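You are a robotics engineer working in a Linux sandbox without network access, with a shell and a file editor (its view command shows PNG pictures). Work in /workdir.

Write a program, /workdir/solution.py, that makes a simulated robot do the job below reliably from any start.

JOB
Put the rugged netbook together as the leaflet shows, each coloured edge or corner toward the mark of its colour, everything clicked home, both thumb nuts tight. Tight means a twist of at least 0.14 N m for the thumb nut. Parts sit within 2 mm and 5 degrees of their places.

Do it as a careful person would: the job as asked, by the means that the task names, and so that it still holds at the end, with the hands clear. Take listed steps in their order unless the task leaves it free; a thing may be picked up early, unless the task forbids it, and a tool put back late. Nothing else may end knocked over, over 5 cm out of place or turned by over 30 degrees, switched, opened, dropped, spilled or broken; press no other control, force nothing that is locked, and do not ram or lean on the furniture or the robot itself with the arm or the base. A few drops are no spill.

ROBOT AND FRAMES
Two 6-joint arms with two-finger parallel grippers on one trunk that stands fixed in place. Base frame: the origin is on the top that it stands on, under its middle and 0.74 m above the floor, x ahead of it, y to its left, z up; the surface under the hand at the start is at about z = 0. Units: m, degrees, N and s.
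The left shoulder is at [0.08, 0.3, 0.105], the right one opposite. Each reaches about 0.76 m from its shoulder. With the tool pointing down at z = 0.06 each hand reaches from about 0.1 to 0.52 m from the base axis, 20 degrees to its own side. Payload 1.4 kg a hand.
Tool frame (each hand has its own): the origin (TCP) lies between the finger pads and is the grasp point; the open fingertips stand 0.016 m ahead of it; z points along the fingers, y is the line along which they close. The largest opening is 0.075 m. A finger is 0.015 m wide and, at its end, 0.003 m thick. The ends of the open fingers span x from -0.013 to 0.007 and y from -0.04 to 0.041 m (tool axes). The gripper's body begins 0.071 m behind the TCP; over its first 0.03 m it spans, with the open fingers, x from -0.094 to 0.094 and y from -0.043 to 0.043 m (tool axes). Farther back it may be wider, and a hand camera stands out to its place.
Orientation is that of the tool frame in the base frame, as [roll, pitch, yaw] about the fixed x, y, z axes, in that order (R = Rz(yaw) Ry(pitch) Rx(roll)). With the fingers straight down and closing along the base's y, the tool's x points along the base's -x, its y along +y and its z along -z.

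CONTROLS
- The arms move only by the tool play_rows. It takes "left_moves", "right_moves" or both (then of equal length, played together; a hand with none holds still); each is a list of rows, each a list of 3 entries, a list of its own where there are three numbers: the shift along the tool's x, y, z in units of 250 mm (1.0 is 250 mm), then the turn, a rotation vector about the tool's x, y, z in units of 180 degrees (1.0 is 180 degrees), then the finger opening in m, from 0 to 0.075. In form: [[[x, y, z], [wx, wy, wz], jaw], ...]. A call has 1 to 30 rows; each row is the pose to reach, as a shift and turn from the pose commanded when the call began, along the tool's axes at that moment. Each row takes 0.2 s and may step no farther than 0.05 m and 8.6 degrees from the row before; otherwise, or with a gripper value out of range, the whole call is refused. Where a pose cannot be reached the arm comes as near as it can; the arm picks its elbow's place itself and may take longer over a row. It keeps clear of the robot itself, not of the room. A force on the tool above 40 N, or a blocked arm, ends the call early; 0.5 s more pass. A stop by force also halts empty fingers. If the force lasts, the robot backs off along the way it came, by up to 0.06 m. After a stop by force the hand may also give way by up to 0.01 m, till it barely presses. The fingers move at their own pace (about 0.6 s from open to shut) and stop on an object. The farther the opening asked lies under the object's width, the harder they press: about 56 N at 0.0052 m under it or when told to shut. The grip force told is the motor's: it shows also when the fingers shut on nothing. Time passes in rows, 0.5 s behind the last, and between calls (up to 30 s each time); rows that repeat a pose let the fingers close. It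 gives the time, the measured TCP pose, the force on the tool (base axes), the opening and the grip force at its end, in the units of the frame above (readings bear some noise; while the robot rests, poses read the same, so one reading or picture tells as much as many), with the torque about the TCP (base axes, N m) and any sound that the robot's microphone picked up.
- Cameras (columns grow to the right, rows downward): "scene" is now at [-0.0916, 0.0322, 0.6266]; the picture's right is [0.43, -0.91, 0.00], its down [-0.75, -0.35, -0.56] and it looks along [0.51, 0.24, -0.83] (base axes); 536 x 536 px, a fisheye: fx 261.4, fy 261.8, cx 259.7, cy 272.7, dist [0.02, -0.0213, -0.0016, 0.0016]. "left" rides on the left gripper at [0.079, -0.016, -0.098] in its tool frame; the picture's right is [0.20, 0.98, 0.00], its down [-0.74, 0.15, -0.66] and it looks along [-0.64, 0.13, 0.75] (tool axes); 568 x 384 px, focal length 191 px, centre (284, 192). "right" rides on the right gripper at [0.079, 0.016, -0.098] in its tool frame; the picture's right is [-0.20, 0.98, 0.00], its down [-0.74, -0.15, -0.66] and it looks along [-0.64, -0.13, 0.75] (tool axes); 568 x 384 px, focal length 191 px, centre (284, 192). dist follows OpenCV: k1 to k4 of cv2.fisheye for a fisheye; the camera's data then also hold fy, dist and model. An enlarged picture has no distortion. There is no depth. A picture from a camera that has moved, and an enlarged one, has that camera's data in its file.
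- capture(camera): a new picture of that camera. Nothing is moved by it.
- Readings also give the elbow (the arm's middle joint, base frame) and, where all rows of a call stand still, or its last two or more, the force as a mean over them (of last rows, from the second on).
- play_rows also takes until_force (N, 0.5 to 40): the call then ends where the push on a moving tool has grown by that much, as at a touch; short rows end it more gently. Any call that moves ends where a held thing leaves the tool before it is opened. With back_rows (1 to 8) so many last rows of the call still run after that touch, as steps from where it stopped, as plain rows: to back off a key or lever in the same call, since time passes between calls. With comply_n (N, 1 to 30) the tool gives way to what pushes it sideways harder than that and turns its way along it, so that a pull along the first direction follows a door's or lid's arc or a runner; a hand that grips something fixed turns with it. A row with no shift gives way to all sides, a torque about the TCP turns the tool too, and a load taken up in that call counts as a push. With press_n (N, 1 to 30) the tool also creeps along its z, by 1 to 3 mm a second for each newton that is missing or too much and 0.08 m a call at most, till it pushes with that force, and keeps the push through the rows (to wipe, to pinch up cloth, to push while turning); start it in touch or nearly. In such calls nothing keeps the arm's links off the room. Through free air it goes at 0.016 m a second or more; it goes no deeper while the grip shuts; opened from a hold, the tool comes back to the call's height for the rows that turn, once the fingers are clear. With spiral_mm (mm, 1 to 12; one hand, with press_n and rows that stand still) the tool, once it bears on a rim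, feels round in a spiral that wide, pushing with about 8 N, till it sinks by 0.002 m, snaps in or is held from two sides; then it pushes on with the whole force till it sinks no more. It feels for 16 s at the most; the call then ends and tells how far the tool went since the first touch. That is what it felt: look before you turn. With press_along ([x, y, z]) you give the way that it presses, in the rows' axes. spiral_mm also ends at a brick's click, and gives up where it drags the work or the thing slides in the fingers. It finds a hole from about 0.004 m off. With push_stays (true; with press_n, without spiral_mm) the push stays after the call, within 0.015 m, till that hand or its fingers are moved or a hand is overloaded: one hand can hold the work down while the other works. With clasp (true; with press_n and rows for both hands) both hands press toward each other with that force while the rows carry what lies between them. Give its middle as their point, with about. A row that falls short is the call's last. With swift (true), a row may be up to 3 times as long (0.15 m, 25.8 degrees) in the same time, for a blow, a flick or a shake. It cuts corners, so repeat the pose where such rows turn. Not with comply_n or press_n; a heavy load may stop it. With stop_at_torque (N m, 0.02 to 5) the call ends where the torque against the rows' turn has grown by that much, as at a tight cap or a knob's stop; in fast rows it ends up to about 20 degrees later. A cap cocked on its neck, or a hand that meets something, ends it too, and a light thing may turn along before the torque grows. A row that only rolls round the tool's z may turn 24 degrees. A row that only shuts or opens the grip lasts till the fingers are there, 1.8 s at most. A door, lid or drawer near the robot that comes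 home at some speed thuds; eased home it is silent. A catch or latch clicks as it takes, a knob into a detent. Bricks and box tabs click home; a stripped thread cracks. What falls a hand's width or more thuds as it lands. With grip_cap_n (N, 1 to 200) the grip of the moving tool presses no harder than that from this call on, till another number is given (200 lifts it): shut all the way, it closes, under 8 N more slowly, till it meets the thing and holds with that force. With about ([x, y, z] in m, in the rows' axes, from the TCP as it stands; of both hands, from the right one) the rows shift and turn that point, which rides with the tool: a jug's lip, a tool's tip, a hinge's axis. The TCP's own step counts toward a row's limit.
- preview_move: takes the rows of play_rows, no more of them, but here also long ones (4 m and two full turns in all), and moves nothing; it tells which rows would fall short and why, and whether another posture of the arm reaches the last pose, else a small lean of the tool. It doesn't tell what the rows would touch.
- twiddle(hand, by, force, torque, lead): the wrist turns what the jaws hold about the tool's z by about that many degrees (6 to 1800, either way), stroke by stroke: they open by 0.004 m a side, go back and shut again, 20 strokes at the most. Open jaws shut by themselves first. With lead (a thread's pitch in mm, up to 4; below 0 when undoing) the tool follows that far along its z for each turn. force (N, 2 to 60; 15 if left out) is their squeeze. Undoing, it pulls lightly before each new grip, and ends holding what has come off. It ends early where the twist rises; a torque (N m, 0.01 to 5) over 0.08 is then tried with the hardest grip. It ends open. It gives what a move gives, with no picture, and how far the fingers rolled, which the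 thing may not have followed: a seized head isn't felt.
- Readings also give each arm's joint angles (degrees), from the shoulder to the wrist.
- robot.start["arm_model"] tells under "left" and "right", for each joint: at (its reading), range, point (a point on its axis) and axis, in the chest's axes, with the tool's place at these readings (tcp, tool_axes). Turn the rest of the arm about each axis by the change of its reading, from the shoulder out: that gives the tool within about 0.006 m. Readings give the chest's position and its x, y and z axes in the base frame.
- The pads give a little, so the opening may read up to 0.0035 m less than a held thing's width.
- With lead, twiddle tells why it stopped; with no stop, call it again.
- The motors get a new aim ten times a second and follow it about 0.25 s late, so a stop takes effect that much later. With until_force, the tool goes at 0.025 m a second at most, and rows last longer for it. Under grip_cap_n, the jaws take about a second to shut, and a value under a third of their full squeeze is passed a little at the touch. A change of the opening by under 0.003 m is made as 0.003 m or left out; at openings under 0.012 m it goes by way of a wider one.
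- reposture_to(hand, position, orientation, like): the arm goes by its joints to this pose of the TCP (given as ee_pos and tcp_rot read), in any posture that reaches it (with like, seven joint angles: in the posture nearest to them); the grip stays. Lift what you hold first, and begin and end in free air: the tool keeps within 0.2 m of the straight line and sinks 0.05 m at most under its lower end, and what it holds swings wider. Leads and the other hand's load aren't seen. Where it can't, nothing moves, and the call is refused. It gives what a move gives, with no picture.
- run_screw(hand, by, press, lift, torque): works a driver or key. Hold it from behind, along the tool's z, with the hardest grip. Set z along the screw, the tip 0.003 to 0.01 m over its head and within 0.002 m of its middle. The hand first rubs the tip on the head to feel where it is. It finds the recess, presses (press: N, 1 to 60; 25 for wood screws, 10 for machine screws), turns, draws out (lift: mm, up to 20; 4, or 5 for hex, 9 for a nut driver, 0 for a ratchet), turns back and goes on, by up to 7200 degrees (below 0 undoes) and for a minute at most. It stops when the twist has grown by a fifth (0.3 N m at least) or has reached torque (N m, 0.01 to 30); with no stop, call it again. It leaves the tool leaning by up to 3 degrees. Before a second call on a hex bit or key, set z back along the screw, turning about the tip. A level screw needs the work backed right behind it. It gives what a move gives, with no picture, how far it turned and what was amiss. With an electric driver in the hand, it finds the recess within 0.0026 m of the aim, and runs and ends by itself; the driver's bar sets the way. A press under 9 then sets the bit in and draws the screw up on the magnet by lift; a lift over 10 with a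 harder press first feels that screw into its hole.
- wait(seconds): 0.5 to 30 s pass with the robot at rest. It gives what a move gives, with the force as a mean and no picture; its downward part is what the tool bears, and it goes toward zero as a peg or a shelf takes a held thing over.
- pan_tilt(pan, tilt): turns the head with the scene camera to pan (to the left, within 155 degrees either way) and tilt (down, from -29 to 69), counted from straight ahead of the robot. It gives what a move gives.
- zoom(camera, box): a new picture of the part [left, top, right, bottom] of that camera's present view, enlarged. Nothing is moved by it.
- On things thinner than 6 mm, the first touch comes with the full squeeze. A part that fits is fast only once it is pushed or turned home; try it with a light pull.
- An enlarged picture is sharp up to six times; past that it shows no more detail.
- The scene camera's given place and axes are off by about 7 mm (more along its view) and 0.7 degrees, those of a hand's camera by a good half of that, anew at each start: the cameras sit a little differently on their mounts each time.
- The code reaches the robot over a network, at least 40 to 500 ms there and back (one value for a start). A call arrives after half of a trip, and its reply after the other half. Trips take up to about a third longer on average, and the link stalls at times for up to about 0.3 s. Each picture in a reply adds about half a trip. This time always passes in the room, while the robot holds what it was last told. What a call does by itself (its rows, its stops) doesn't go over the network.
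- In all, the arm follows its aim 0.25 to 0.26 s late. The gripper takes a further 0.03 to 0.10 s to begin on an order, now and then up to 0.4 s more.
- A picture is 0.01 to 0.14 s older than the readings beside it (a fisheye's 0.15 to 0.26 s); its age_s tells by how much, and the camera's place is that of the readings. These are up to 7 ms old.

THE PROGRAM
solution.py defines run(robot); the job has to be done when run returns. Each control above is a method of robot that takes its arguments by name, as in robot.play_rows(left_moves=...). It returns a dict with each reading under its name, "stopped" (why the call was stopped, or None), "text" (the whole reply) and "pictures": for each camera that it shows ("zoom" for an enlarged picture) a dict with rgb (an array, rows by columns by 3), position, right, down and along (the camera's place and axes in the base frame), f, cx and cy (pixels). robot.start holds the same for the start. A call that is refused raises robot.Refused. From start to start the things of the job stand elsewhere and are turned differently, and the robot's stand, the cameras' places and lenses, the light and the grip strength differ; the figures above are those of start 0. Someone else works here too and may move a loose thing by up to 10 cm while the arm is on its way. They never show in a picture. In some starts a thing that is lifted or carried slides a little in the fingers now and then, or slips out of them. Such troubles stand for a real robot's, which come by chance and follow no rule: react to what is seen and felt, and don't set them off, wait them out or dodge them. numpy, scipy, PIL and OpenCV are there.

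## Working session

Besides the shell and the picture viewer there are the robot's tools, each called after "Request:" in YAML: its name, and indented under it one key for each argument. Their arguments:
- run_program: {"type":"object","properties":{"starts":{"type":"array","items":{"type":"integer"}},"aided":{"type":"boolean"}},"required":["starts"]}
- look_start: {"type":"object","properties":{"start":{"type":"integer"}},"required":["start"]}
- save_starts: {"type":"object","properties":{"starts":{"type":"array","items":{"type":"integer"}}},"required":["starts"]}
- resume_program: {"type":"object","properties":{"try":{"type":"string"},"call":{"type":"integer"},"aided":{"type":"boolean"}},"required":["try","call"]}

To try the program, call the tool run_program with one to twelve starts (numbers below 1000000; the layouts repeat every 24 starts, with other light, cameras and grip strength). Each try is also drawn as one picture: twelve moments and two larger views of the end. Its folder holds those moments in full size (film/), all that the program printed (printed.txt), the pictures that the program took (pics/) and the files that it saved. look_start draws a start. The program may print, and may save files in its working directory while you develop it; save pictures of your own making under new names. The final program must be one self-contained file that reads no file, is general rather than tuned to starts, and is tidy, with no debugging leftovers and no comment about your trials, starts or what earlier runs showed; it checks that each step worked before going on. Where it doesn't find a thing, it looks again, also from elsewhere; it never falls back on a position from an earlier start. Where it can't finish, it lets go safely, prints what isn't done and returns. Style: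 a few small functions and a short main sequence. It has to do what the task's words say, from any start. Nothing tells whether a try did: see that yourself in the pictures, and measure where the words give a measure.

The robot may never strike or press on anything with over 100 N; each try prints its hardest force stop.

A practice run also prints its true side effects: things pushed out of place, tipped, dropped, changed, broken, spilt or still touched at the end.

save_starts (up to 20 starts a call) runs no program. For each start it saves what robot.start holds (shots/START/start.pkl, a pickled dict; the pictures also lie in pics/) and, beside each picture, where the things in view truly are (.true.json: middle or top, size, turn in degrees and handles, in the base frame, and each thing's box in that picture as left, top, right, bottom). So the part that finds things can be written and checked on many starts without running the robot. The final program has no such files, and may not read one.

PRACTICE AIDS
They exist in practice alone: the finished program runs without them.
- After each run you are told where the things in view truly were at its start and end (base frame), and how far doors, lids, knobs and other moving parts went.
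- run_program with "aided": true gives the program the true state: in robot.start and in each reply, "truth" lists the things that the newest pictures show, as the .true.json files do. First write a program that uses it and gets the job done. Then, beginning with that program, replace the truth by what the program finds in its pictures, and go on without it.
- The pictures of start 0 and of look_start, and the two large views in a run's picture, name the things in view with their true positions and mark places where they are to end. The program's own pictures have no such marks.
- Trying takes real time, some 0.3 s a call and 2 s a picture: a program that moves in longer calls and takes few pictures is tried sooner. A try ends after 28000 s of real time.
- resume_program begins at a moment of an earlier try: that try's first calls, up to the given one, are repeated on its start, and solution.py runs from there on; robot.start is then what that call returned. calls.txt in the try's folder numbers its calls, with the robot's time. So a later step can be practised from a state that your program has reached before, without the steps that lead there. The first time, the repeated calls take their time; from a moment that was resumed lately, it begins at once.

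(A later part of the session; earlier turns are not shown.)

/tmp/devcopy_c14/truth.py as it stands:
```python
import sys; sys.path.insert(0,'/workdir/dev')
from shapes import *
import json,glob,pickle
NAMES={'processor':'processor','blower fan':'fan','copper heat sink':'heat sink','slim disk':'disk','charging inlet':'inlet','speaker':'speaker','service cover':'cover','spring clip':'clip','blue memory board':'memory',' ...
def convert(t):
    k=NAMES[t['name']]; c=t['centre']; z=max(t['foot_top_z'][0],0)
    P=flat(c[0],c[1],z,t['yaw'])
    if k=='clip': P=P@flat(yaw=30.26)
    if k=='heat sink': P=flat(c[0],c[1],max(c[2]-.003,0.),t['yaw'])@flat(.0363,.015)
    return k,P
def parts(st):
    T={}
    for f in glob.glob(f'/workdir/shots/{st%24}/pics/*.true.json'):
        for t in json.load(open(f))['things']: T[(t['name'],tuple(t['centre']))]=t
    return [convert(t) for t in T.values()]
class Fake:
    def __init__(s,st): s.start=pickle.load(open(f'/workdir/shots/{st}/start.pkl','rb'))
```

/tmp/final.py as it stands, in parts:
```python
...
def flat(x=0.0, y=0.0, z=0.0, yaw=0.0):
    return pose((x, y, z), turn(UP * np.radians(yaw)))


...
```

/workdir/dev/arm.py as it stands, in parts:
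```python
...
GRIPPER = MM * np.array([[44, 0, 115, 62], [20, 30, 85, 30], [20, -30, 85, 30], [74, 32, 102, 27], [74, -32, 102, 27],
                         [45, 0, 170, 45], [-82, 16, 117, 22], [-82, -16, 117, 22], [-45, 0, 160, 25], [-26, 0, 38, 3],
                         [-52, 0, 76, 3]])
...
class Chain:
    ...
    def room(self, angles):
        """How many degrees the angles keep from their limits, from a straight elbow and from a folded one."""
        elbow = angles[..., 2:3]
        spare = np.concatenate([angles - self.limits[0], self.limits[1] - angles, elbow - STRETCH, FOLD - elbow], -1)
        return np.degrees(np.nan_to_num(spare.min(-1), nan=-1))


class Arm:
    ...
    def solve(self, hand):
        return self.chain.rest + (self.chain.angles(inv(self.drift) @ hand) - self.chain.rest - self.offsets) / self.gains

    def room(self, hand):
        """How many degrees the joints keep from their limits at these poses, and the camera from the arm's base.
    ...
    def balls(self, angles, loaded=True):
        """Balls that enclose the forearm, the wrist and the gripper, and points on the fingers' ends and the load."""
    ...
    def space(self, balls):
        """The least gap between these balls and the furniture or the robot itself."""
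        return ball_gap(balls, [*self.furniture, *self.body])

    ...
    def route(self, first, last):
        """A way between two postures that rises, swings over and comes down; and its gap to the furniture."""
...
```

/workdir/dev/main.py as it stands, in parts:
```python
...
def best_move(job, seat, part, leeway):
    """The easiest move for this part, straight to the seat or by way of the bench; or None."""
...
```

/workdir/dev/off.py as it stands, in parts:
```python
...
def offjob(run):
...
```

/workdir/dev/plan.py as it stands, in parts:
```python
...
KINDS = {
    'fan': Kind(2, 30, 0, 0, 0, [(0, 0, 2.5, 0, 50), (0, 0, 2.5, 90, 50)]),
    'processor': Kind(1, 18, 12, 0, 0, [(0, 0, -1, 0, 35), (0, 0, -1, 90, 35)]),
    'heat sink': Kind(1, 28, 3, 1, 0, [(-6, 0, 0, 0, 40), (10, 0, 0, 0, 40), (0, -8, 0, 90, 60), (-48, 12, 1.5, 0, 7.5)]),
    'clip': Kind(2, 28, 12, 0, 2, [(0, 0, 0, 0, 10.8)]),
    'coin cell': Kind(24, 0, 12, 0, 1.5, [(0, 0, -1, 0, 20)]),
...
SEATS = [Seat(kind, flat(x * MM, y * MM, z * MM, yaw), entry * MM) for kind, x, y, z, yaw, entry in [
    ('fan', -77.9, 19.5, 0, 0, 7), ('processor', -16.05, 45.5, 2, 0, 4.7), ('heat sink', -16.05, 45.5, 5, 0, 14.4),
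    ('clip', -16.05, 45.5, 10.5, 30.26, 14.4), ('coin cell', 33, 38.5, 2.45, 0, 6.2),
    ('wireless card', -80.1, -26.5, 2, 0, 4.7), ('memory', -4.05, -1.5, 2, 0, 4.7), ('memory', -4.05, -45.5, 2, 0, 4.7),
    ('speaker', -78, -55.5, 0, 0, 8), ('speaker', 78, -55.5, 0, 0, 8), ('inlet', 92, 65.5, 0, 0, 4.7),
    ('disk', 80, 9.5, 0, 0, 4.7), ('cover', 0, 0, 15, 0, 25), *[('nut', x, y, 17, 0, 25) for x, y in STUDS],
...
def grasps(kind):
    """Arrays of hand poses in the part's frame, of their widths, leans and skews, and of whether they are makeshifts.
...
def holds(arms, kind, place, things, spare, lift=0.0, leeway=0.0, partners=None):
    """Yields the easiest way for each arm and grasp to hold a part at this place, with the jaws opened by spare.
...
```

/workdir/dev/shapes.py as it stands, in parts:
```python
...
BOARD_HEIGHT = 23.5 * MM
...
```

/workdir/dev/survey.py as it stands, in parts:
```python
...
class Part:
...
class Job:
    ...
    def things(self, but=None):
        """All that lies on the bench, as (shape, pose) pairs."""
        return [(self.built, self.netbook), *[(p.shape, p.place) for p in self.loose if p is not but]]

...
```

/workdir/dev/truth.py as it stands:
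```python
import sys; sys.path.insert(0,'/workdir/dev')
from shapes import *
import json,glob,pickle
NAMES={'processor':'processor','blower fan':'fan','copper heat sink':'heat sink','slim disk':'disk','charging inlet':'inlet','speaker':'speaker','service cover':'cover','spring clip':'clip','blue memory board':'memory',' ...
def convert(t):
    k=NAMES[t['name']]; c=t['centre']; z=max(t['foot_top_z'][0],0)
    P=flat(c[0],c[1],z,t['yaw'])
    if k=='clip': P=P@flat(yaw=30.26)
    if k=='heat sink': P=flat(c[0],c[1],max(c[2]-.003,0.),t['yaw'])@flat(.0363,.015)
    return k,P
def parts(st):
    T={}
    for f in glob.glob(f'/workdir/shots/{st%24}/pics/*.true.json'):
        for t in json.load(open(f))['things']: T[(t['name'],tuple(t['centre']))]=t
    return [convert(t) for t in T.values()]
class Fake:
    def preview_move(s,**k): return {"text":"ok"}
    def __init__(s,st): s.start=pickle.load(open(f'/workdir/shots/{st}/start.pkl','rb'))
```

```bash
cd /workdir/dev; cat main.py; cat t_near.py
```

```text
from work import *


# ---------------------------------------------------------------- planning the next move

def free_spots(job, part):
    """Places on the blue mat with room for the part, the most comfortable first."""
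    things, found = [*job.furniture, (HULL, job.netbook), *job.things(part)[1:], (PINK_MAT, job.mat)], []
    outline, turns = part.shape.edges[::12, :3] * [1, 1, 0] + 2 * MM * UP, KINDS[part.kind].turns
    for x, y, yaw in product(np.r_[0.135, 0.12:0.5:0.03], np.arange(-0.45, 0.6, 0.03), range(0, 360 // turns, 45)):
        spot, reaches = flat(x, y, 0, yaw), np.hypot(x - 0.06, y - np.array([0.3, -0.3]))
        gap = ball_gap(np.c_[apply(spot, outline), np.zeros(len(outline))], things)
        if gap > 0.014:
            found.append((np.abs(reaches - 0.3).min() + 0.5 * np.abs(reaches - 0.3).max() + 10 * max(0.027 - gap, 0), spot))
    return [spot for _, spot in sorted(found, key=lambda pair: pair[0])]


def easiest(moves):
    return min(filter(None, moves), key=lambda move: move.strain, default=None)


def distrust(job, hold):
    """The strain to add to a hold for being like those that have gone wrong at the same place."""
    def likeness(other):
        apart = between(hold.hand, other.hand)
        same_grip = abs(hold.grasp[:3, 1] @ other.grasp[:3, 1]) > 0.7 and abs(hold.width - other.width) < 5 * MM
        near = hold.arm is other.arm and np.linalg.norm(apart[:3]) < 0.06
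        return near * (1.5 + 2 * same_grip + 3 * (np.linalg.norm(apart[3:]) < 0.4))

    return sum(map(likeness, job.tried))


def rated(job, found):
    return (hold._replace(strain=hold.strain + distrust(job, hold)) for hold in found)


def by_key(found):
    return {hold.key: hold for hold in found}


def relay(job, part, starts, ends, spots, hops):
    """The easiest move to a spot on the bench from which the part can go on to one of the ends in so many hops."""
    def holds_at(spot, partners=None):
        return rated(job, holds(job.arms, part.kind, spot, job.things(part), 8 * MM, partners=partners))

    if hops > 1:
        last = islice((spot for spot in spots if paired(ends, holds_at(spot, ends))), 0, 30, 10)
        return easiest(relay(job, part, starts, by_key(holds_at(spot)), spots, hops - 1) for spot in last)
    moves = (first._replace(strain=max(first.strain, second.strain) + 4 + 3 * job.relays) for spot in spots
             if (first := paired(starts, holds_at(spot, starts))) and (second := paired(ends, holds_at(spot, ends))))
    return easiest(islice(moves, 10))


def best_move(job, seat, part, leeway):
    """The easiest move for this part, straight to the seat or by way of the bench; or None."""
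    things, (spare, lift) = job.things(part), (3 * MM, 2.3 * MM) if job.in_netbook(part) else (8 * MM, 0)
    goal, proud = job.netbook @ seat.place, (KINDS[seat.kind].proud + 2.3) * MM
    starts = by_key(rated(job, holds(job.arms, seat.kind, part.place, things, spare / 2 if leeway else spare, lift, leeway)))
    ends = by_key(rated(job, holds(job.arms, seat.kind, goal, things, 3 * MM, proud)))
    move = paired(starts, sorted((ends[key] for key in ends if key in starts), key=lambda end: end.strain + starts[end.key].strain))
    log('direct', seat.kind, len(starts), len(ends), move and move.strain)
    if (not move or move.strain > 10) and paired(starts, starts.values()):
        spots = [spot for spot in free_spots(job, part) if np.abs(between(part.place, spot) * [1, 1, 0, 0, 0, 0.1]).max() > 0.05]
        move = easiest([move, relay(job, part, starts, ends, spots, 1)]) or relay(job, part, starts, ends, spots, 2)
    return move


def choose(job, seat):
    """The part to take for the seat and its move, which may end at a spot on the bench.

    Holds nearer to the furniture are considered only when there are no others, or those have gone wrong again and again.
    """
    parts, options = [part for part in job.loose if part.kind == seat.kind], []
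    parts = [part for part in parts if job.in_netbook(part)] or parts
    passable.cache_clear()
    for leeway in (0, 8 * MM, 22 * MM):
        options += [(part, move) for part in parts if (move := best_move(job, seat, part, leeway))]
        options.sort(key=lambda option: option[1].strain)
        if options and distrust(job, options[0][1].start) < 10:
            break
    if not options:
        job.lose(parts[0])
        raise Mishap(f"no way is found to bring the {seat.kind} to its seat")
    return options[0]


def bring(job, seat):
    """Moves a part one step toward the seat: into it, or to a spot on the bench."""
    part, (_, start, end) = choose(job, seat)
    log('=====', seat.kind, start.arm.side, start.width * 1e3, 'strain', start.strain, end.strain, 'lean', np.degrees(np.arccos(min(1, end.hand[2, 2]))))
    job.tried.append(start)
    part.seated = np.linalg.norm(between(job.netbook @ seat.place, part.place)[:2]) < 4 * MM  # unless it can be taken
    if pick(job, part, start):
        part.place, part.seated = end.hand @ inv(end.grasp), False
        if job.in_netbook(part):
            job.tried[-1] = end
            return set_in(job, seat, end)
        lay_down(job, end.arm, part.place @ end.arm.grasp)
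        job.relays += 1
    job.tried.pop()


def look_near(job, kind, target, radius, hunches=()):
    """Looks down on a spot with the nearer hand's camera, and takes note of a part that lies there."""
    for arm in sorted(job.arms, key=lambda arm: np.linalg.norm(arm.base[:3, 3] - target)):
        arm.jaw, arm.drift = WIDE, np.eye(4)
        if job.lacking(kind) > 0 and (angles := outlook(arm, target)) is not None:
            job.use(arm).travel(angles)
            with suppress(Mishap):
                register(job, arm, arm.look(), 6)
            view = arm.look([target], radius + np.abs(SHAPES[kind].corners).max())
            rating, part = rummage(job, view, kind, target, radius, hunches)
            log('RUMMAGED', kind, rating, part.place[:3, 3] * 1e3, yaw_of(part.place), part.place[:3, 2])
            log('TRUE', kind, part.place)
            show('rummage', view, [(part.shape, inv(view.place) @ part.place)])
            if rating > 1.03:
                job.loose.append(part)


def look_from_afar(job, kind, target):
    """Looks round a spot with the scene camera; a hand's camera then finds out how far off a part seen there lies."""
    job.use(None)
    view = head_look_at(job, target, 80)
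    rating, part = rummage(job, view, kind, target, 0.12)
    log('RUMMAGED afar', kind, rating, part.place[:3, 3] * 1e3, yaw_of(part.place))
    show('afar', view, [(part.shape, inv(view.place) @ part.place)])
    if rating > 1:
        sight = unit(view.place[:3, 3] - part.place[:3, 3])
        look_near(job, kind, part.place[:3, 3], 0.03, [pose(sight * k * MM) @ part.place for k in range(-24, 41, 8)])


def look_for(job, kind):
    """Looks for a lacking part: where it was last seen, over the bench and in the netbook."""
    if job.last_seen is not None:
        look_from_afar(job, kind, job.last_seen)
        look_near(job, kind, job.last_seen, 0.07)
    if job.lacking(kind) > 0:
        job.use(None)
        find_parts(job, [head_look(job, *tile) for tile in TILES])
    for x in (-0.08, 0.08) if job.last_seen is not None else ():
        look_near(job, kind, apply(job.netbook, [x, 0.02, 0]), 0.1)
    sweep(job)
    if not any(part.kind == kind for part in job.loose):
        raise Mishap(f'no {kind} is seen')


def fill(job, seat):
    """Puts a part into the seat and makes it fast."""
    for _ in range(8):
        for part in [part for part in job.loose if part.seated or job.clicked() and job.in_netbook(part)]:
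            (tighten if seat.kind == 'nut' else secure)(job, seat, part)
            return job.finish(seat, part)
        if job.lacking(seat.kind) > 0:
            look_for(job, seat.kind)
        bring(job, seat)
    raise Mishap(f"the {seat.kind} gets no nearer to its seat")


def put_back(job, arm):
    """Lays the held part on its pedestal if it came from one, else on a free spot within easy reach."""
    part, hold = arm.held, arm.hold
    perched = 8 * MM < (hold.hand @ inv(hold.grasp))[2, 3] < 0.02 and KINDS[part.kind].perch > 8
    arm.drift = np.eye(4)
    ends = [end for spot in ([] if perched else free_spots(job, part)[:200])
            for end in holds([arm], part.kind, spot, job.things(part), 8 * MM, partners={hold.key: hold})]
    end = min(ends, key=lambda end: round(end.strain), default=None)
    lay_down(job, arm, end.hand @ inv(end.grasp) @ arm.grasp if end else hold.hand)


def let_go(job):
    """Puts back what a hand still holds, frees the fingers and parks the arms."""
    for arm in job.arms:
        if part := arm.held:
            part.place = arm.hand() @ inv(arm.grasp)
            arm.rise(0.02, rests=5)
        if part and arm.width > 4 * MM:
            put_back(job, arm)
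        elif part:
            arm.held = None
            job.lose(part)
        elif arm.hand()[2, 3] < CRUISE:
            arm.grip(arm.width + 0.008, grip_cap_n=200)
            arm.rise(0.03)
    job.use(None)


def recover(job):
    """Clears the hands after a mishap, and looks whether the netbook has been moved."""
    let_go(job)
    before = job.netbook
    with suppress(Mishap):
        find_netbook(job, 0.12)
    log('netbook', between(before, job.netbook) * U)
    if np.abs(between(before, job.netbook) * [1, 1, 1, 0, 0, 0.15]).max() < 5 * MM:
        job.netbook = before


def persist(job, tries, step, *arguments):
    """Runs a step, clearing up and beginning anew each time that it goes wrong; returns whether it worked."""
    for attempt in range(tries):
        try:
            if attempt:
                recover(job)
            step(job, *arguments)
            return True
        except Exception as trouble:
            print(trouble)
            log('MISHAP', trouble if isinstance(trouble, Mishap) else __import__('traceback').format_exc())
    return False


def prepare(job):
    """Calibrates the cameras and the arms, and finds the netbook, the furniture and the parts."""
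    for arm in job.arms:
        find_fingers(arm)
    job.use(None)
    job.netbook = flat(0.29, 0.12, BOARD_HEIGHT, -90)
    find_netbook(job, 0.16)
    view, seen = head_sighting(job, 0.03, range(-4, 5, 2))
    views = [head_look(job, *tile) for tile in TILES]
    find_furniture(job, views)
    calibrate(job)
    job.head = inv(view.told) @ job.netbook @ inv(seen)
    log('head', between(np.eye(4), job.head) * U)
    for tile in views:
        tile.place = tile.told @ job.head
    find_furniture(job, views)
    find_parts(job, views)
    log('views', views)
    sweep(job)
    log('PREPARED', [(kind, job.lacking(kind)) for kind in SHAPES if job.lacking(kind)])


def run(robot):
    job = Job(robot)
    if persist(job, 3, prepare):
        while job.todo and persist(job, 10, fill, job.todo[0]):
            pass
    persist(job, 3, let_go)
    log('END', len(job.todo))
    print('Not fitted: ' + ', '.join(seat.kind for seat in job.todo) if job.todo else 'The netbook is put together.')
from off import *
names={'processor':'processor','blower fan':'fan','copper heat sink':'heat sink','slim disk':'disk','charging inlet':'inlet','speaker':'speaker','service cover':'cover','spring clip':'clip','blue memory board':'memory','wireless card':'wireless card','coin cell':'coin cell','thumb nut':'nut','netbook battery':'battery','rubber foot':'foot'}
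seen=set()
for run in sys.argv[1:]:
    if not os.path.exists(f'/workdir/runs/{run}/views.pkl'): print(run,'none'); continue
    job,V=offjob(run); out=[]
    for part in job.loose:
        x,y=part.place[:2,3]
        if np.hypot(x,y)<.2 or np.hypot(x-.06,abs(y)-.3)<.17:
            for leeway in (0,.008,.022):
                H=list(islice((h for h in holds(job.arms,part.kind,part.place,job.things(part),.008,0,leeway) if reachable(h)),3))
                if H: break
            out.append('%s(%d,%d):%s'%(part.kind[:4],x*1e3,y*1e3,'L%d %s%.0f'%(leeway*1e3,H[0].arm.side[0],min(h.strain for h in H)) if H else 'NONE'))
    st=[7*len(stroke_for(job,job.netbook@s.place)[1]) for s in SEATS if s.kind=='nut']
    print(run[4:],(job.netbook[:2,3]*1e3).round(),st,*out,flush=True)
```

```bash
cd /workdir/dev; cat survey.py
```

```text
from scipy.optimize import least_squares
from plan import *


# ---------------------------------------------------------------- the state of the job

class Part:
    def __init__(self, kind, place):
        self.kind, self.shape, self.weight = kind, SHAPES[kind], KINDS[kind].weight
        self.place, self.seated = place, False


class Job:
    """The arms, the furniture, the netbook with what is in it so far, and the parts that are still loose."""

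    def __init__(self, robot):
        self.robot, self.furniture, self.head = robot, [(STANDS, np.eye(4))], np.eye(4)
        self.arms = [Arm(robot, side, self.furniture) for side in ('left', 'right')]
        self.netbook, self.built, self.mat, self.at_work = None, NETBOOK, None, None
        self.loose, self.todo, self.tried, self.relays, self.last_seen = [], SEATS[:], [], 0, None

    def things(self, but=None):
        """All that lies on the bench, as (shape, pose) pairs."""
        return [(self.built, self.netbook), *[(p.shape, p.place) for p in self.loose if p is not but]]

    def screens(self, but=None):
        """All that hides the mats, except the parts of one kind."""
        return [*self.furniture, (HULL, self.netbook), *[(p.shape, p.place) for p in self.loose if p.kind != but]]

    def clicked(self):
        return any(arm.clicked for arm in self.arms)

    def forget_clicks(self):
        for arm in self.arms:
            arm.clicked = False

    def in_netbook(self, part):
        return HULL.gaps(apply(inv(self.netbook), part.place[None, :3, 3]) * [1, 1, 0])[0] < 0

    def on_mat(self, place):
        return PINK_MAT.gaps(apply(inv(self.mat), place[None, :3, 3] * [1, 1, 0]))[0] < MM

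    def lacking(self, kind):
        return sum(seat.kind == kind for seat in self.todo) - sum(part.kind == kind for part in self.loose)

    def use(self, arm):
        """Clears the way for this arm; for None, both arms are parked."""
        for other in self.arms:
            if other is not arm:
                other.park()
        self.at_work = arm
        return arm

    def lose(self, part):
        self.loose.remove(part)
        self.last_seen = part.place[:3, 3] * [1, 1, 0] + 0.02 * UP

    def finish(self, seat, part):
        blocks = [(apply(seat.place, lower), apply(seat.place, upper), *rest) for lower, upper, *rest in part.shape.blocks]
        self.built = Shape(self.built.blocks + blocks, 2 * MM)
        self.loose.remove(part)
        self.forget_clicks()
        log('DONE', seat.kind, len(self.todo) - 1)
        self.todo, self.tried, self.relays, self.last_seen = [other for other in self.todo if other is not seat], [], 0, None


def seen_from(view, things):
    return [*view.blind, *[(shape, inv(view.place) @ place) for shape, place in things]]


# ---------------------------------------------------------------- calibration

def find_fingers(arm):
    """Finds where the camera sits relative to the fingertips, unless an earlier picture has shown that clearly."""
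    if arm.clarity < 0.93:
        view, guess = arm.look([arm.hand()[:3, 3] + 0.012 * UP], 0.04), inv(arm.told_mount)
        for shift in product((-8 * MM, -3 * MM, 3 * MM, 8 * MM), repeat=3):
            tips, share, _ = fit(view, fingers(arm.width), guess, spread(5, 0.4), [], (6, 4, 3, 2, 1, 0.6), guess @ pose(shift))
            if share > arm.clarity:
                arm.mount, arm.clarity = inv(tips), share
        log('FINGERS', arm.clarity, arm.mount[:3, 3] * 1e3)


def viewpoints(arm, netbook, count):
    """Varied postures from which the camera overlooks the netbook."""
    found = []
    for x, y, yaw, lean in product(np.arange(0.18, 0.39, 0.04), np.arange(-0.24, 0.25, 0.04), range(-180, 180, 30), (0, -15)):
        hand = flat(x, netbook[1, 3] + y, 0.08, yaw) @ pose(rotation=turn([0, np.radians(lean), 0]))
        seen, angles = apply(inv(hand @ arm.mount), netbook[:3, 3]), arm.solve(hand)
        if (arm.room(hand) > 3 and seen[2] > 0.85 * np.linalg.norm(seen) and arm.inward * hand[1, 3] < 0.1
                and arm.space(arm.balls(angles)) > 0.02):
            found.append((seen[2], angles))
    nearest = min(distance for distance, _ in found)
    found = np.array([angles for distance, angles in found if distance < nearest + 0.1])
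    chosen = [found[np.abs(found - arm.ready).max(1).argmin()]]
    while len(chosen) < count:
        gaps = np.linalg.norm((found[:, None] - chosen) * [1, 1.5, 1.5, 2, 2, 0.6], axis=2).min(1)
        chosen.append(found[gaps.argmax()])
    return sorted(chosen, key=lambda angles: angles[5])


def sight_netbook(job, view, radius, yaws):
    """Finds the netbook in a view whose place is known only roughly: its pose there, share and covariance."""
    for drop in (0, 0.012, -0.012):
        _, guess = search(view, job.built, inv(view.place) @ job.netbook @ flat(z=drop), radius, yaws, view.blind)
        found = fit(view, job.built, guess, spread(10, 3), view.blind, (10, 8, 6, 4, 2, 1, 1))
        if found[1] > 0.75:
            break
    log('sight', found[1])
    return found


def calibrate(job):
    """Looks at the netbook from several postures, and fits the joints' errors and the netbook's place to that."""
    sightings, rough = [], job.netbook
    for arm in job.arms:
        for angles in viewpoints(job.use(arm), rough, 4):
            arm.travel(angles)
            find_fingers(arm)
            found = sight_netbook(job, arm.look(), 0.05, range(-9, 10, 3))
            sightings += [(arm, arm.angles, *found)] * bool(found[1] > 0.65)
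        if sum(sighting[0] is arm for sighting in sightings) < 2:
            raise Mishap(f"the {arm.side} camera doesn't see the netbook")

    def adopt(values):
        for arm, errors in zip(job.arms, values[3:].reshape(2, 2, 6)):
            arm.offsets, arm.gains = errors[0] * np.radians(1.5), 1 + errors[1] * 0.012
        job.netbook = rough @ flat(*values[:2] * 0.012, 0, values[2])

    def misses(values):
        adopt(values)
        return np.concatenate([values, *[
            np.linalg.solve(np.linalg.cholesky(covariance + np.diag(spread(0.4, 0.12) ** 2)),
                            between(seen, inv(arm.hand(angles) @ arm.mount) @ job.netbook))
            for arm, angles, seen, _, covariance in sightings]])

    adopt(least_squares(misses, np.zeros(27), loss='soft_l1', f_scale=2, max_nfev=25).x)
    log('N', job.netbook[:3, 3] * 1e3, yaw_of(job.netbook), between(rough, job.netbook) * U)


# ---------------------------------------------------------------- surveying the bench

TILES = [(-53, 48), (-16, 42), (23, 43), (59, 48), (27, 69), (-25, 69)]


def head_look(job, pan, tilt, half=90):
    """An enlarged picture of the middle of the scene camera's view."""
    job.robot.pan_tilt(pan=float(pan), tilt=float(tilt))
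    job.robot.wait(seconds=0.5)
    x, y = (job.robot.start['pictures']['scene'][key] for key in ('cx', 'cy'))
    view = View(*job.robot.zoom(camera='scene', box=[x - half, y - half, x + half, y + half])['pictures'].values())
    view.place, view.blind = view.told @ job.head, []
    return view


def head_look_at(job, point, half):
    x, y, z = point - [-0.08, 0, 0.63]
    return head_look(job, np.degrees(np.arctan2(y, x)), min(np.degrees(np.arctan2(-z, np.hypot(x, y))), 69), half)


def head_sighting(job, radius, yaws):
    """Aims the scene camera at the netbook; returns the view and the netbook's pose in it."""
    view = head_look_at(job, job.netbook[:3, 3], 60 + 300 * radius)
    seen, share, _ = sight_netbook(job, view, radius, yaws)
    if share < 0.5:
        raise Mishap("the netbook isn't seen")
    return view, seen


def find_netbook(job, radius):
    view, seen = head_sighting(job, radius, range(-32, 33, 4))
    found = view.place @ seen
    job.netbook = flat(*found[:2, 3], BOARD_HEIGHT, yaw_of(found))


def patches(grid, mask, rows, columns):
    """The grid's points in each sizeable patch that is left when the mask is opened by such a rectangle."""
    opened = cv2.morphologyEx(mask.astype(np.uint8), cv2.MORPH_OPEN, np.ones((rows, columns)), borderValue=0)
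    labels = cv2.connectedComponents(opened)[1]
    found = [grid[labels == k] for k, size in enumerate(np.bincount(labels.ravel())) if k and size > 600]
    if not found:
        raise Mishap("the bench isn't made out")
    return found


def find_furniture(job, views):
    """Finds the bench's edges with what stands beyond them, the leaflet and the pink mat."""
    grid = plane_grid(flat(0.42, 0.05), (0.46, 0.82), 4 * MM, 0)
    rgb, nearness = np.zeros(grid.shape, np.float32), np.zeros(grid.shape[:2])
    for view in views:
        points = apply(inv(view.place), grid)
        central = unit(points)[..., 2] * view.holds(view.pixels(points))
        better = central > nearness
        rgb[better], nearness[better] = view.colours(view.pixels(points))[better], central[better]
    found = cv2.medianBlur(balanced(rgb, nearness > 0), 5)
    blue, pink = near_hue(found, BLUE, 0.17) & (nearness > 0), near_hue(found, PINK, 0.14)
    bench = np.concatenate(patches(grid, blue, 5, 5))
    (_, right, _), (far, left, _) = np.percentile(bench, [0.05, 99.95], axis=0) / MM
    rest = ~blue & (grid[..., 0] < far * MM) & (grid[..., 1] > right * MM) & (grid[..., 1] < left * MM)
    sheet = max(patches(grid, rest, 81, 21), key=lambda points: points[:, 0].max())
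    edge = sheet[sheet[:, 0] < sheet[:, 0].min() + 0.03]
    (x, y), _, yaw = cv2.minAreaRect(max(patches(grid, pink, 3, 3), key=len)[:, :2].astype(np.float32))
    job.mat = flat(x, y, 0, (yaw + 45) % 90 - 45)
    room = Shape([slab(*sides, -2, top, UNKNOWN, False) for *sides, top in [
        (-200, 1000, -1000, right - 20, 900), (far + 15, 1000, -1000, 1000, 900), (-200, 1000, left + 60, 1000, 300),
        (-200, 1000, -1000, right, 3), (far, 1000, -1000, 1000, 3), (-200, 1000, left, 1000, 3), (-400, -60, -1000, 1000, 3)]])
    job.furniture[1:] = [(room, np.eye(4)), (LEAFLET, flat(sheet[:, 0].min(), edge[:, 1].mean()))]
    log('furniture', far, left, right, job.furniture[2][1][:2, 3] * 1e3, job.mat[:2, 3] * 1e3, yaw_of(job.mat))


def blots(view, hidden):
    """The middle, length and breadth of each patch on the bench that differs from the mats."""
    grid = plane_grid(inv(view.place) @ flat(0.36, 0.07), (0.42, 0.72), 2 * MM, 6 * MM)
    found, *_ = rectify(view, grid, seen_from(view, hidden))
    mask = cv2.morphologyEx((np.linalg.norm(found, axis=2) > 0.22).astype(np.uint8), cv2.MORPH_CLOSE, np.ones((2, 2)))
    for outline in cv2.findContours(mask, cv2.RETR_EXTERNAL, cv2.CHAIN_APPROX_SIMPLE)[0]:
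        (column, row), sides, _ = cv2.minAreaRect(outline)
        middle = flat(0.36, 0.07) @ flat(*(np.array([column, row]) - np.array(grid.shape[1::-1]) // 2) * 2 * MM)
        sharp = np.linalg.norm((middle - view.place)[:3, 3]) / view.f < 1.8 * MM
        if cv2.contourArea(outline) > 15 and min(sides) > 3 and sharp:
            yield middle, np.sort(sides) * 2 * MM


def identify(job, view, kind, middle, radius, hidden):
    """Fits a part of this kind near the middle of a blot; returns it with a rating, which is 0 where it doesn't fit."""
    shape, others, (turns, _, perch, *_) = SHAPES[kind], seen_from(view, hidden), KINDS[kind]
    on_mat = job.on_mat(middle)
    guess = inv(view.place) @ middle @ flat(z=perch * MM if on_mat else 0)
    radius += np.linalg.norm(shape.corners.min(0)[:2] + shape.corners.max(0)[:2]) / 2
    _, guess = search(view, shape, guess, radius, range(0, 360 // turns if turns < 3 else 1, 10), others)
    place, share, _ = fit(view, shape, guess, spread((5, 5, 0.1), (0.1, 0.1, 5)), others, (6, 4, 3, 2))
    alike, _ = search(view, shape, place, 2 * MM, [0], others)
    log('cand', kind, float(alike), share, (view.place @ place)[:2, 3] * 1e3, yaw_of(view.place @ place))
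    rating = alike + share / 2 - 0.2 * (perch == 0 if on_mat else perch > 5)
    return rating * (alike > 0.6 and share > 0.45), Part(kind, view.place @ place)


def find_parts(job, views):
    """Adds the lacking parts that the views show on the bench: first those that lie free, then those that don't."""
    for free in (True, False):
        hidden, found = job.screens(), []
        wanted = {kind: np.sort(np.ptp(SHAPES[kind].corners, axis=0)[:2]) for kind in SHAPES if job.lacking(kind) > 0}
        for view in views if wanted else []:
            for middle, sides in blots(view, hidden):
                nearness = [unit(apply(inv(other.place), middle[:3, 3]))[2] for other in (view, *views)]
                for kind, size in wanted.items():
                    fitting = (sides > 0.7 * size).all() and (sides < 1.1 * size + 0.018).all()
                    if fitting and nearness[0] > max(nearness) - 0.02 if free else (sides > 0.4 * size).all():
                        found.append(identify(job, view, kind, middle, abs(sides[1] - size[1]) / 2 + 0.012, hidden))
        for rating, part in sorted(found, key=lambda pair: -pair[0]):
            taken = any(ball_gap(np.r_[part.place[:3, 3], 0.02 if other.kind == part.kind else 0.008][None],
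                                 [(other.shape, other.place)]) < 0 for other in job.loose)
            if rating > 1.08 and job.lacking(part.kind) > 0 and not taken:
                job.loose.append(part)
                log('found', part.kind, rating, part.place[:3, 3] * 1e3, yaw_of(part.place))


def outlook(arm, target):
    """The posture that gives the hand's camera the best sight of a point on the bench, or None."""
    hands = [arm.base @ flat(yaw=bearing) @ flat(distance, 0, 0.11, twist) @ pose(rotation=turn([0, np.radians(lean), 0]))
             for bearing, distance, twist, lean in product(range(-84, 85, 12), (0.22, 0.29, 0.36), range(-90, 91, 30),
                                                           (0, -15, -30))]
    seen = np.array([apply(inv(hand @ arm.mount), target) for hand in hands])
    for k in np.argsort(np.linalg.norm(unit(seen) - [0, -0.3, 0.95], axis=1) + 2 * np.abs(seen[:, 2] - 0.25))[:300]:
        angles, eye = arm.solve(hands[k]), (hands[k] @ arm.mount)[:3, 3]
        sight = np.c_[np.linspace(eye, target + 0.01 * UP, 30), np.zeros(30)]
        if arm.room(hands[k]) > 3 and arm.space(np.r_[arm.balls(angles), sight]) > 5 * MM:
            if arm.route(arm.ready, angles)[0] > 5 * MM:
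                return angles


def sweep(job):
    """Goes over the bench with the hands' cameras while parts are lacking, beginning where the head sees least."""
    targets = [(0.14, 0.56), *apply(job.furniture[2][1], [[0.1, 0.28, 0], [0.1, -0.28, 0]])[:, :2], (0.14, -0.4),
               (0.4, 0.56), (0.22, 0.36), (0.46, 0.25), (0.46, 0), (0.5, -0.3), (0.28, -0.18), (0.14, 0.05)]
    for x, y in targets:
        if any(job.lacking(kind) > 0 for kind in SHAPES):
            arm, target = job.arms[int(y < 0)], np.array([x, y, 0])
            arm.jaw, arm.drift = WIDE, np.eye(4)
            if (angles := outlook(arm, target)) is not None:
                job.use(arm).travel(angles)
                view = arm.look([target], 0.18)
                find_parts(job, [view])
                log('sweep', x, y, [kind for kind in SHAPES if job.lacking(kind)])
                show('sweep', view, seen_from(view, job.things()[1:]))
```

```bash
cd /workdir/dev; cat off.py; cat exp11.py; ls -d /workdir/runs/*/views.pkl | tr '\n' ' ' | sed 's#/workdir/runs/##g; s#/views.pkl##g'; echo; grep -n "preview" /workdir/runs/035_start*/calls.txt | awk -F: '{print $1}' | uniq -c; cat exp7.py | head -60
```

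```text
from main import *
from tools import draw
import json,glob,re,pickle,os,sys
from PIL import Image
np.set_printoptions(precision=2,suppress=True,linewidth=200)
def pic(path):
    d=json.load(open(path[:-4]+'.json')); d['rgb']=np.array(Image.open(path).convert('RGB')); return d
_c={}
def rawpath(run,ov):
    if run not in _c: _c[run]={f:cv2.resize(cv2.imread(f)[::-1,::-1],(71,48),interpolation=cv2.INTER_AREA).mean(2).ravel() for f in glob.glob(f'/workdir/runs/{run}/pics/*.png')}
    o=cv2.resize(cv2.imread(glob.glob(f'/workdir/runs/{run}/ov/{ov:03d}_*.jpg')[0]),(71,48),interpolation=cv2.INTER_AREA).astype(float).mean(2).ravel()
    return max(_c[run],key=lambda f:np.corrcoef(_c[run][f]**.6,o)[0,1])
def netbook(run):
    w=[float(x) for x in re.findall(r'-?\d+\.?\d*',[l for l in open(f'/workdir/runs/{run}/log.txt') if ' N [' in l][0].split(' N ')[1])]
    return flat(w[0]*MM,w[1]*MM,w[2]*MM,w[3])
def view_net(run,ov):
    v=View(pic(rawpath(run,ov))); v.blind=[]; N=netbook(run)
    best=max((fit(v,NETBOOK,inv(v.told)@N,spread(15,4),[],(10,8,6,4,2,1,1),inv(v.told)@N@flat(x,y,z)) for x,y,z in product((-.012,0,.012),(-.012,0,.012),(-.006,.006))),key=lambda f:f[1])
    return v,fit(v,NETBOOK,best[0],spread(15,4),[],(1,1,.6,.6))[0],best[1]
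import truth,devlog,time
def offjob(run):
    st=int(run.split('start')[-1]); job=Job(truth.Fake(st%24 if st%24<20 else 0)); job.netbook=netbook(run); V=[]
    for rgb,f,c,told,place in pickle.load(open(f'/workdir/runs/{run}/views.pkl','rb')):
        v=View.__new__(View); v.rgb,v.f,v.centre,v.told,v.place,v.blind=rgb.astype(np.float32),f,c,told,place,[]; v.size=np.array(rgb.shape[1::-1]); V.append(v)
    find_furniture(job,V); job.loose=[]
    for l in open(f'/workdir/runs/{run}/log.txt'):
        if ' PREPARED' in l or ' direct ' in l: break
        m=re.search(r' found ([a-z ]+) [\d.]+ \[(.*)\] (.*)',l)
        if m: job.loose.append(Part(m[1],flat(*np.array(m[2].split(),float)*MM,float(m[3]))))
    return job,V
def meta(run,n):
    with open(f'/workdir/runs/{run}/meta.pkl','rb') as f:
        while True:
            m=pickle.load(f)
            if m['n']==n: break
    for p in sorted(glob.glob(f'/workdir/runs/{run}/pics/*.json')):
        d=json.load(open(p))
        if abs(d['f']-m['f'])<1e-3*m['f'] and np.allclose(d['position'],m['told'][:3,3],atol=2e-4) and abs(d['cx']-.5-m['centre'][0])<.1:
            v=View(pic(p[:-5]+'.png')); v.place=m['place']; v.blind=[(fingers(round(2*(w-.0243),4)),q) for w,q in m['blind']]; return v,m
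import sys; sys.path.insert(0,'/workdir/dev')
from main import *
import pickle,time,re
def run(robot):
    job=Job(robot); job.use(None); arm=job.arms[1]
    arm.jaw=.034; arm.restart(arm.ready)
    place=flat(.022,-.179,0); G=grasps('nut'); out=[]
    odd=int(robot.start['head pan, tilt'][0]>PAN)
    for yaw in range(15*odd,360,30):
        for n in range(0,19):
            hand=place@flat(yaw=yaw)@G[0][n]; a=arm.solve(hand)
            if not arm.chain.room(a)>-3 or G[2][n]%10: continue
            b=arm.balls(a)
            if (b[:-2,2]-b[:-2,3]).min()<-.01: continue
            up=[arm.reach(flat(z=z)@hand) for z in np.linspace(.07,.007,10)]
            first=up[0].copy(); first[0]=np.radians(20)
            steps=list(np.linspace(arm.ready,first,8)[1:])+list(np.linspace(first,up[0],13)[1:-1])+up+[a]
            try: text=robot.preview_move(**arm.rows(steps))['text']
            except robot.Refused as e: text='REFUSED '+str(e)
            out.append((yaw,G[2][n],a,text))
    pickle.dump(out,open('prev.pkl','wb')); print(len(out),odd)
PAN=26
019_start18 021_start0 021_start1 021_start18 021_start8 022_start0 022_start1 022_start18 022_start8 023_start1 023_start18 023_start6 023_start8 024_start13 024_start3 024_start4 024_start8 025_start14 025_start16 025_start2 025_start9 026_start14 026_start4 026_start5 026_start7 028_start10 028_start12 028_start15 028_start17 029_start20 029_start21 029_start22 029_start23 030_start11 030_start19 030_start32 030_start46 031_start25 031_start30 031_start42 031_start43 033_start19 033_start43 
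      9 /workdir/runs/035_start24/calls.txt
    198 /workdir/runs/035_start27/calls.txt
     87 /workdir/runs/035_start33/calls.txt
     35 /workdir/runs/035_start38/calls.txt
import sys; sys.path.insert(0,'/workdir/dev')
import main
from main import *
import devlog,os,pickle,truth,traceback,time
def work(robot):
    st=int(os.getcwd().split('start')[-1]); job=Job(robot); t=time.time()
    views=prepare(job); log('PREPARED',[(k,job.lacking(k)) for k in SHAPES if job.lacking(k)])
    pickle.dump([(v.rgb.astype(np.uint8),v.f,v.centre,v.told,v.place) for v in views],open('views.pkl','wb'))
    n=[0]; keep=main.recover
    def rec(job):
        keep(job); n[0]+=1
        if n[0]>1: raise Mishap('stop')
    main.recover=rec
    for seat in {8:SEATS[:4]+SEATS[15:16],1:SEATS[4:8],0:SEATS[8:12]+SEATS[16:18],18:SEATS[12:14]}[st]:
        n[0]=0
        try: fill(job,seat)
        except Mishap as e: log('GAVE UP',e); job.loose=[p for p in job.loose if not p.seated]
    job.use(None); log('END')
def run(robot):
    devlog.S['on']=True
    try: work(robot)
    except Exception: log('CRASH',traceback.format_exc())
```

View /workdir/runs/035_start38/film.png

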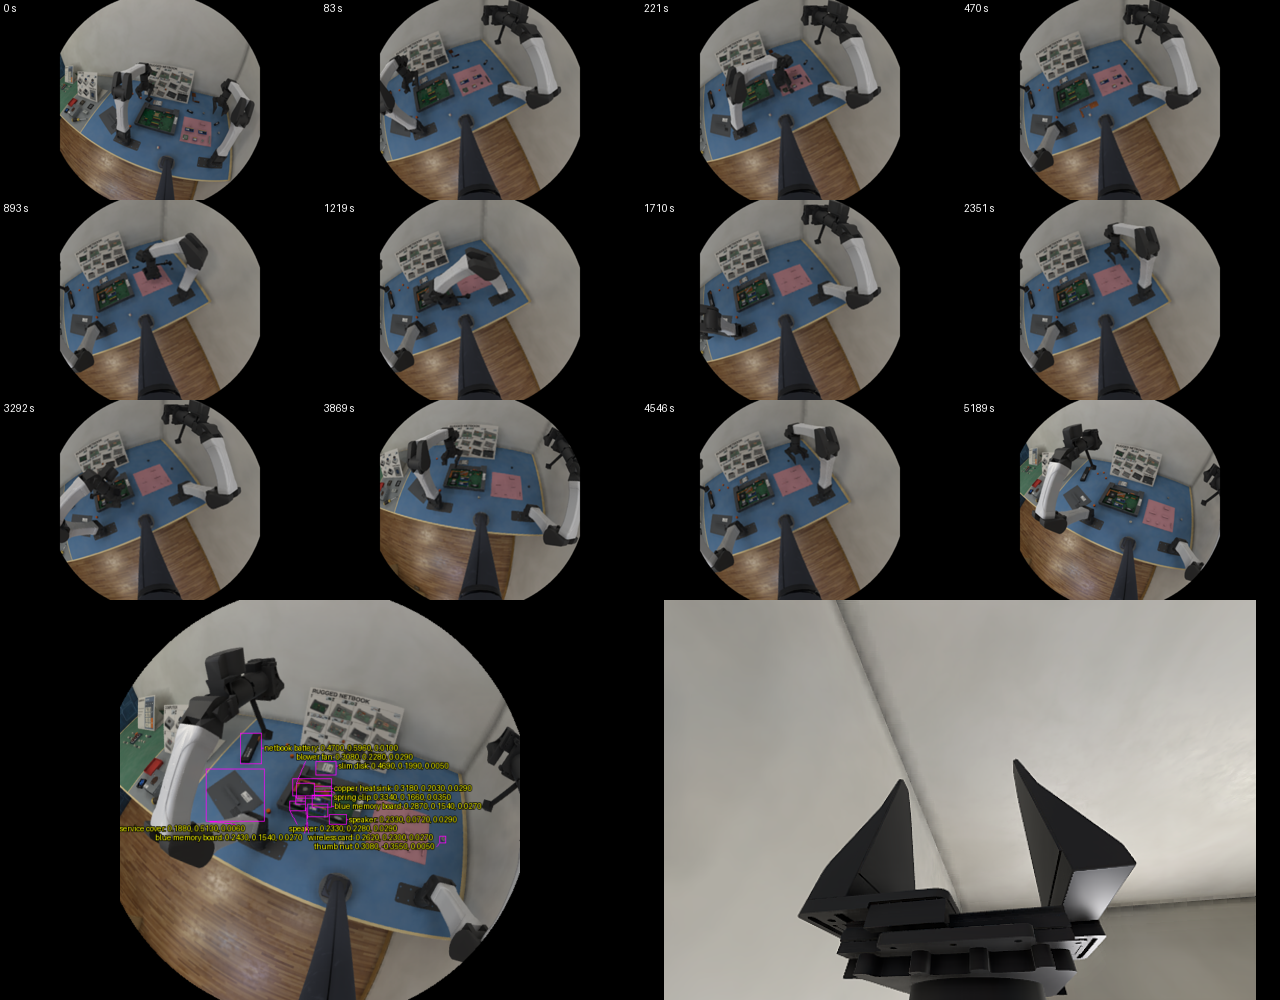

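```bash
cd /workdir/dev; cat > t_why.py <<'EOF'
from off import *
import plan
def why(run,kind,place,net,clear=True):
    job,V=offjob(run); job.netbook=flat(*net,BOARD_HEIGHT,-90)
    part=Part(kind,place); job.loose=[p for p in job.loose if not clear and np.linalg.norm((p.place-place)[:2,3])>.02]+[part]
    print('==',run,kind,[(p.kind,(p.place[:2,3]*1e3).round()) for p in job.loose if np.linalg.norm((p.place-place)[:2,3])<.15])
    poses,widths,leans,skews,mk=grasps(kind); turns=KINDS[kind].turns
    hands=np.array([place@flat(yaw=360*k/turns)@poses for k in range(turns)])
    for arm in job.arms:
        A=arm.solve(hands); cr=arm.chain.room(A); R=arm.room(hands); R2=arm.room(flat(z=.02)@hands)+2
        print(arm.side,'chain ok',(cr>3).sum(),'room ok',(np.minimum(R,R2)>3).sum(),'of',cr.size, 'limits',np.degrees(arm.chain.limits).round())
        rows=[]
        for k,n in np.argwhere(cr>-4):
            b=arm.balls(A[k,n],loaded=False)[:-2]; cl=(b[:,2]-b[:,3]).min()
            cam=np.linalg.norm((hands[k,n]@np.r_[GRIPPER[6,:3]*[1,0,1],1])[:2]-arm.base[:2,3])
            rows.append((min(R[k,n],R2[k,n]),cr[k,n],cam*1e3,arm.space(b)*1e3,cl*1e3,leans[n],np.degrees(skews[n]),widths[n]*1e3,*np.degrees(A[k,n])))
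        rows=np.array(rows).reshape(-1,14); rows=rows[(rows[:,3]>-25)&(rows[:,4]>0)]
        rows=rows[np.argsort(-np.minimum(rows[:,0]-3,rows[:,3]/3))]
        print('room chain cam space clear lean skew width angles'); print(rows[:10].round(0).astype(int))
    for leeway in (0,.008,.022):
        H=list(holds(job.arms,kind,place,job.things(part),.008,0,leeway))
        print(leeway,len(H),[(h.arm.side[0],round(h.strain),round(h.arm.route(h.arm.ready,h.arm.solve(h.hand))[0]*1e3)) for h in H[:8]])
    return job,part
if __name__=='__main__':
    if sys.argv[1]=='0':
        job,part=why('022_start0','foot',flat(.159,.291,0,0),(.288,.15))
        for lw in (0,.008,.022):
            m=best_move(job,SEATS[-1],part,lw); print(lw,m and m.strain)
    else: why('025_start9','speaker',flat(.09,.183,0,10),(.239,.201),False)
EOF
(timeout 100 python3 t_why.py 0 > /tmp/w0.txt 2>&1 &); timeout 100 python3 t_why.py 9; sleep 3; cat /tmp/w0.txt; sed -n 1,40p truth.py | grep -n "class Fake" -A12; grep -n "Fake" -A10 truth.py | head -30
```

```text
== 025_start9 speaker [('nut', array([90., 90.])), ('speaker', array([ 90., 183.]))]
left chain ok 50 room ok 28 of 456 limits [[-173.  -88.  -12. -254.  -88. -118.]
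 [ 148.  118.  161.  -78.   88.  118.]]
room chain cam space clear lean skew width angles
[[  12   12  125   27    5   40   24   16  -41   17  118  -99  -17   22]
 [  12   12  125   27    5   40   24   16  -41   17  118  -99  -17   22]
 [   9    9  119   21   13   35   24   16  -43   12  121 -101  -16   24]
 [   9    9  119   21   13   35   24   16  -43   12  121 -101  -16   24]
 [   8    8  124   27    5   40   12   16  -35   14  122 -101  -20   26]
 [   8    8  124   27    5   40   12   16  -35   14  122 -101  -20   26]
 [   7    7  114   20   22   30   24   16  -44    6  123 -103  -15   27]
 [   7    7  114   20   22   30   24   16  -44    6  123 -103  -15   27]
 [   6    6  120   24   13   35   12   16  -36    9  124 -103  -19   29]
 [   6    6  120   24   13   35   12   16  -36    9  124 -103  -19   29]]
right chain ok 230 room ok 140 of 456 limits [[-148.  -88.  -12. -254.  -88. -118.]
 [ 173.  118.  161.  -78.   88.  118.]]
room chain cam space clear lean skew width angles
[[  12   33  352   -7   10  -45    0   56   83   23   97 -164   12   12]
 [  12   33  352   -7   10  -45    0   56   83   23   97 -164   12   12]
 [  11   40  355  -17   16  -40    0   56   84   26   90 -155   10   13]
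 [  11   40  355  -17   16  -40    0   56   84   26   90 -155   10   13]
 [  17   19  482  -23    5   40   24   16   69   57   46  -97   40  -81]
 [  17   19  482  -23    5   40   24   16   69   57   46  -97   40  -81]]
0 0 []
0.008 2 [('r', 32, -7), ('r', 32, -7)]
0.022 4 [('r', 50, -17), ('r', 50, -17), ('r', 32, -7), ('r', 32, -7)]
== 022_start0 foot [('foot', array([159., 291.]))]
left chain ok 106 room ok 32 of 912 limits [[-173.  -88.  -12. -254.  -88. -118.]
 [ 148.  118.  161.  -78.   88.  118.]]
room chain cam space clear lean skew width angles
[[  4  16 108  36   6  40   0  18  -2  21 113 -94  -1   2]
 [  4  16 108  36   6  40   0  18  -2  21 113 -94  -1   2]
 [  4  16 108  34   6  40   0  18 -11  21 114 -94   3  -3]
 [  4  16 108  34   6  40   0  18 -11  21 114 -94   3  -3]
 [  4  16 107  31   6  40   0  18   7  20 114 -95  -5   6]
 [  4  16 107  31   6  40   0  18   7  20 114 -95  -5   6]
 [  4  15 107  30   6  40   0  18 -20  20 115 -95   6  -8]
 [  4  15 107  30   6  40   0  18 -20  20 115 -95   6  -8]
 [  3  14 106  27   6  40   0  18  16  19 116 -96  -9  11]
 [  3  14 106  27   6  40   0  18  16  19 116 -96  -9  11]]
right chain ok 34 room ok 32 of 912 limits [[-148.  -88.  -12. -254.  -88. -118.]
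 [ 173.  118.  161.  -78.   88.  118.]]
room chain cam space clear lean skew width angles
[]
0 0 []
0.008 0 []
0.022 0 []
0 None
0.008 None
0.022 None
16:class Fake:
17-    def preview_move(s,**k): return {"text":"ok"}
18-    def __init__(s,st): s.start=pickle.load(open(f'/workdir/shots/{st}/start.pkl','rb'))
16:class Fake:
17-    def preview_move(s,**k): return {"text":"ok"}
18-    def __init__(s,st): s.start=pickle.load(open(f'/workdir/shots/{st}/start.pkl','rb'))
```

```bash
cd /workdir; ls runs/035_start24/pics | tail -12; ls runs/035_start33/pics | tail -8; ls runs/035_start38/pics | wc -l; ls runs/032* runs/034* -d
```

```text
960_left.json
960_left.png
966_zoom.json
966_zoom.png
975_right.json
975_right.png
978_zoom.json
978_zoom.png
982_zoom.json
982_zoom.png
989_left.json
989_left.png
947_zoom.json
947_zoom.png
954_zoom.json
954_zoom.png
963_left.json
963_left.png
984_zoom.json
984_zoom.png
680
runs/032_start0
runs/032_start1
runs/034_start1
runs/034_start2
```

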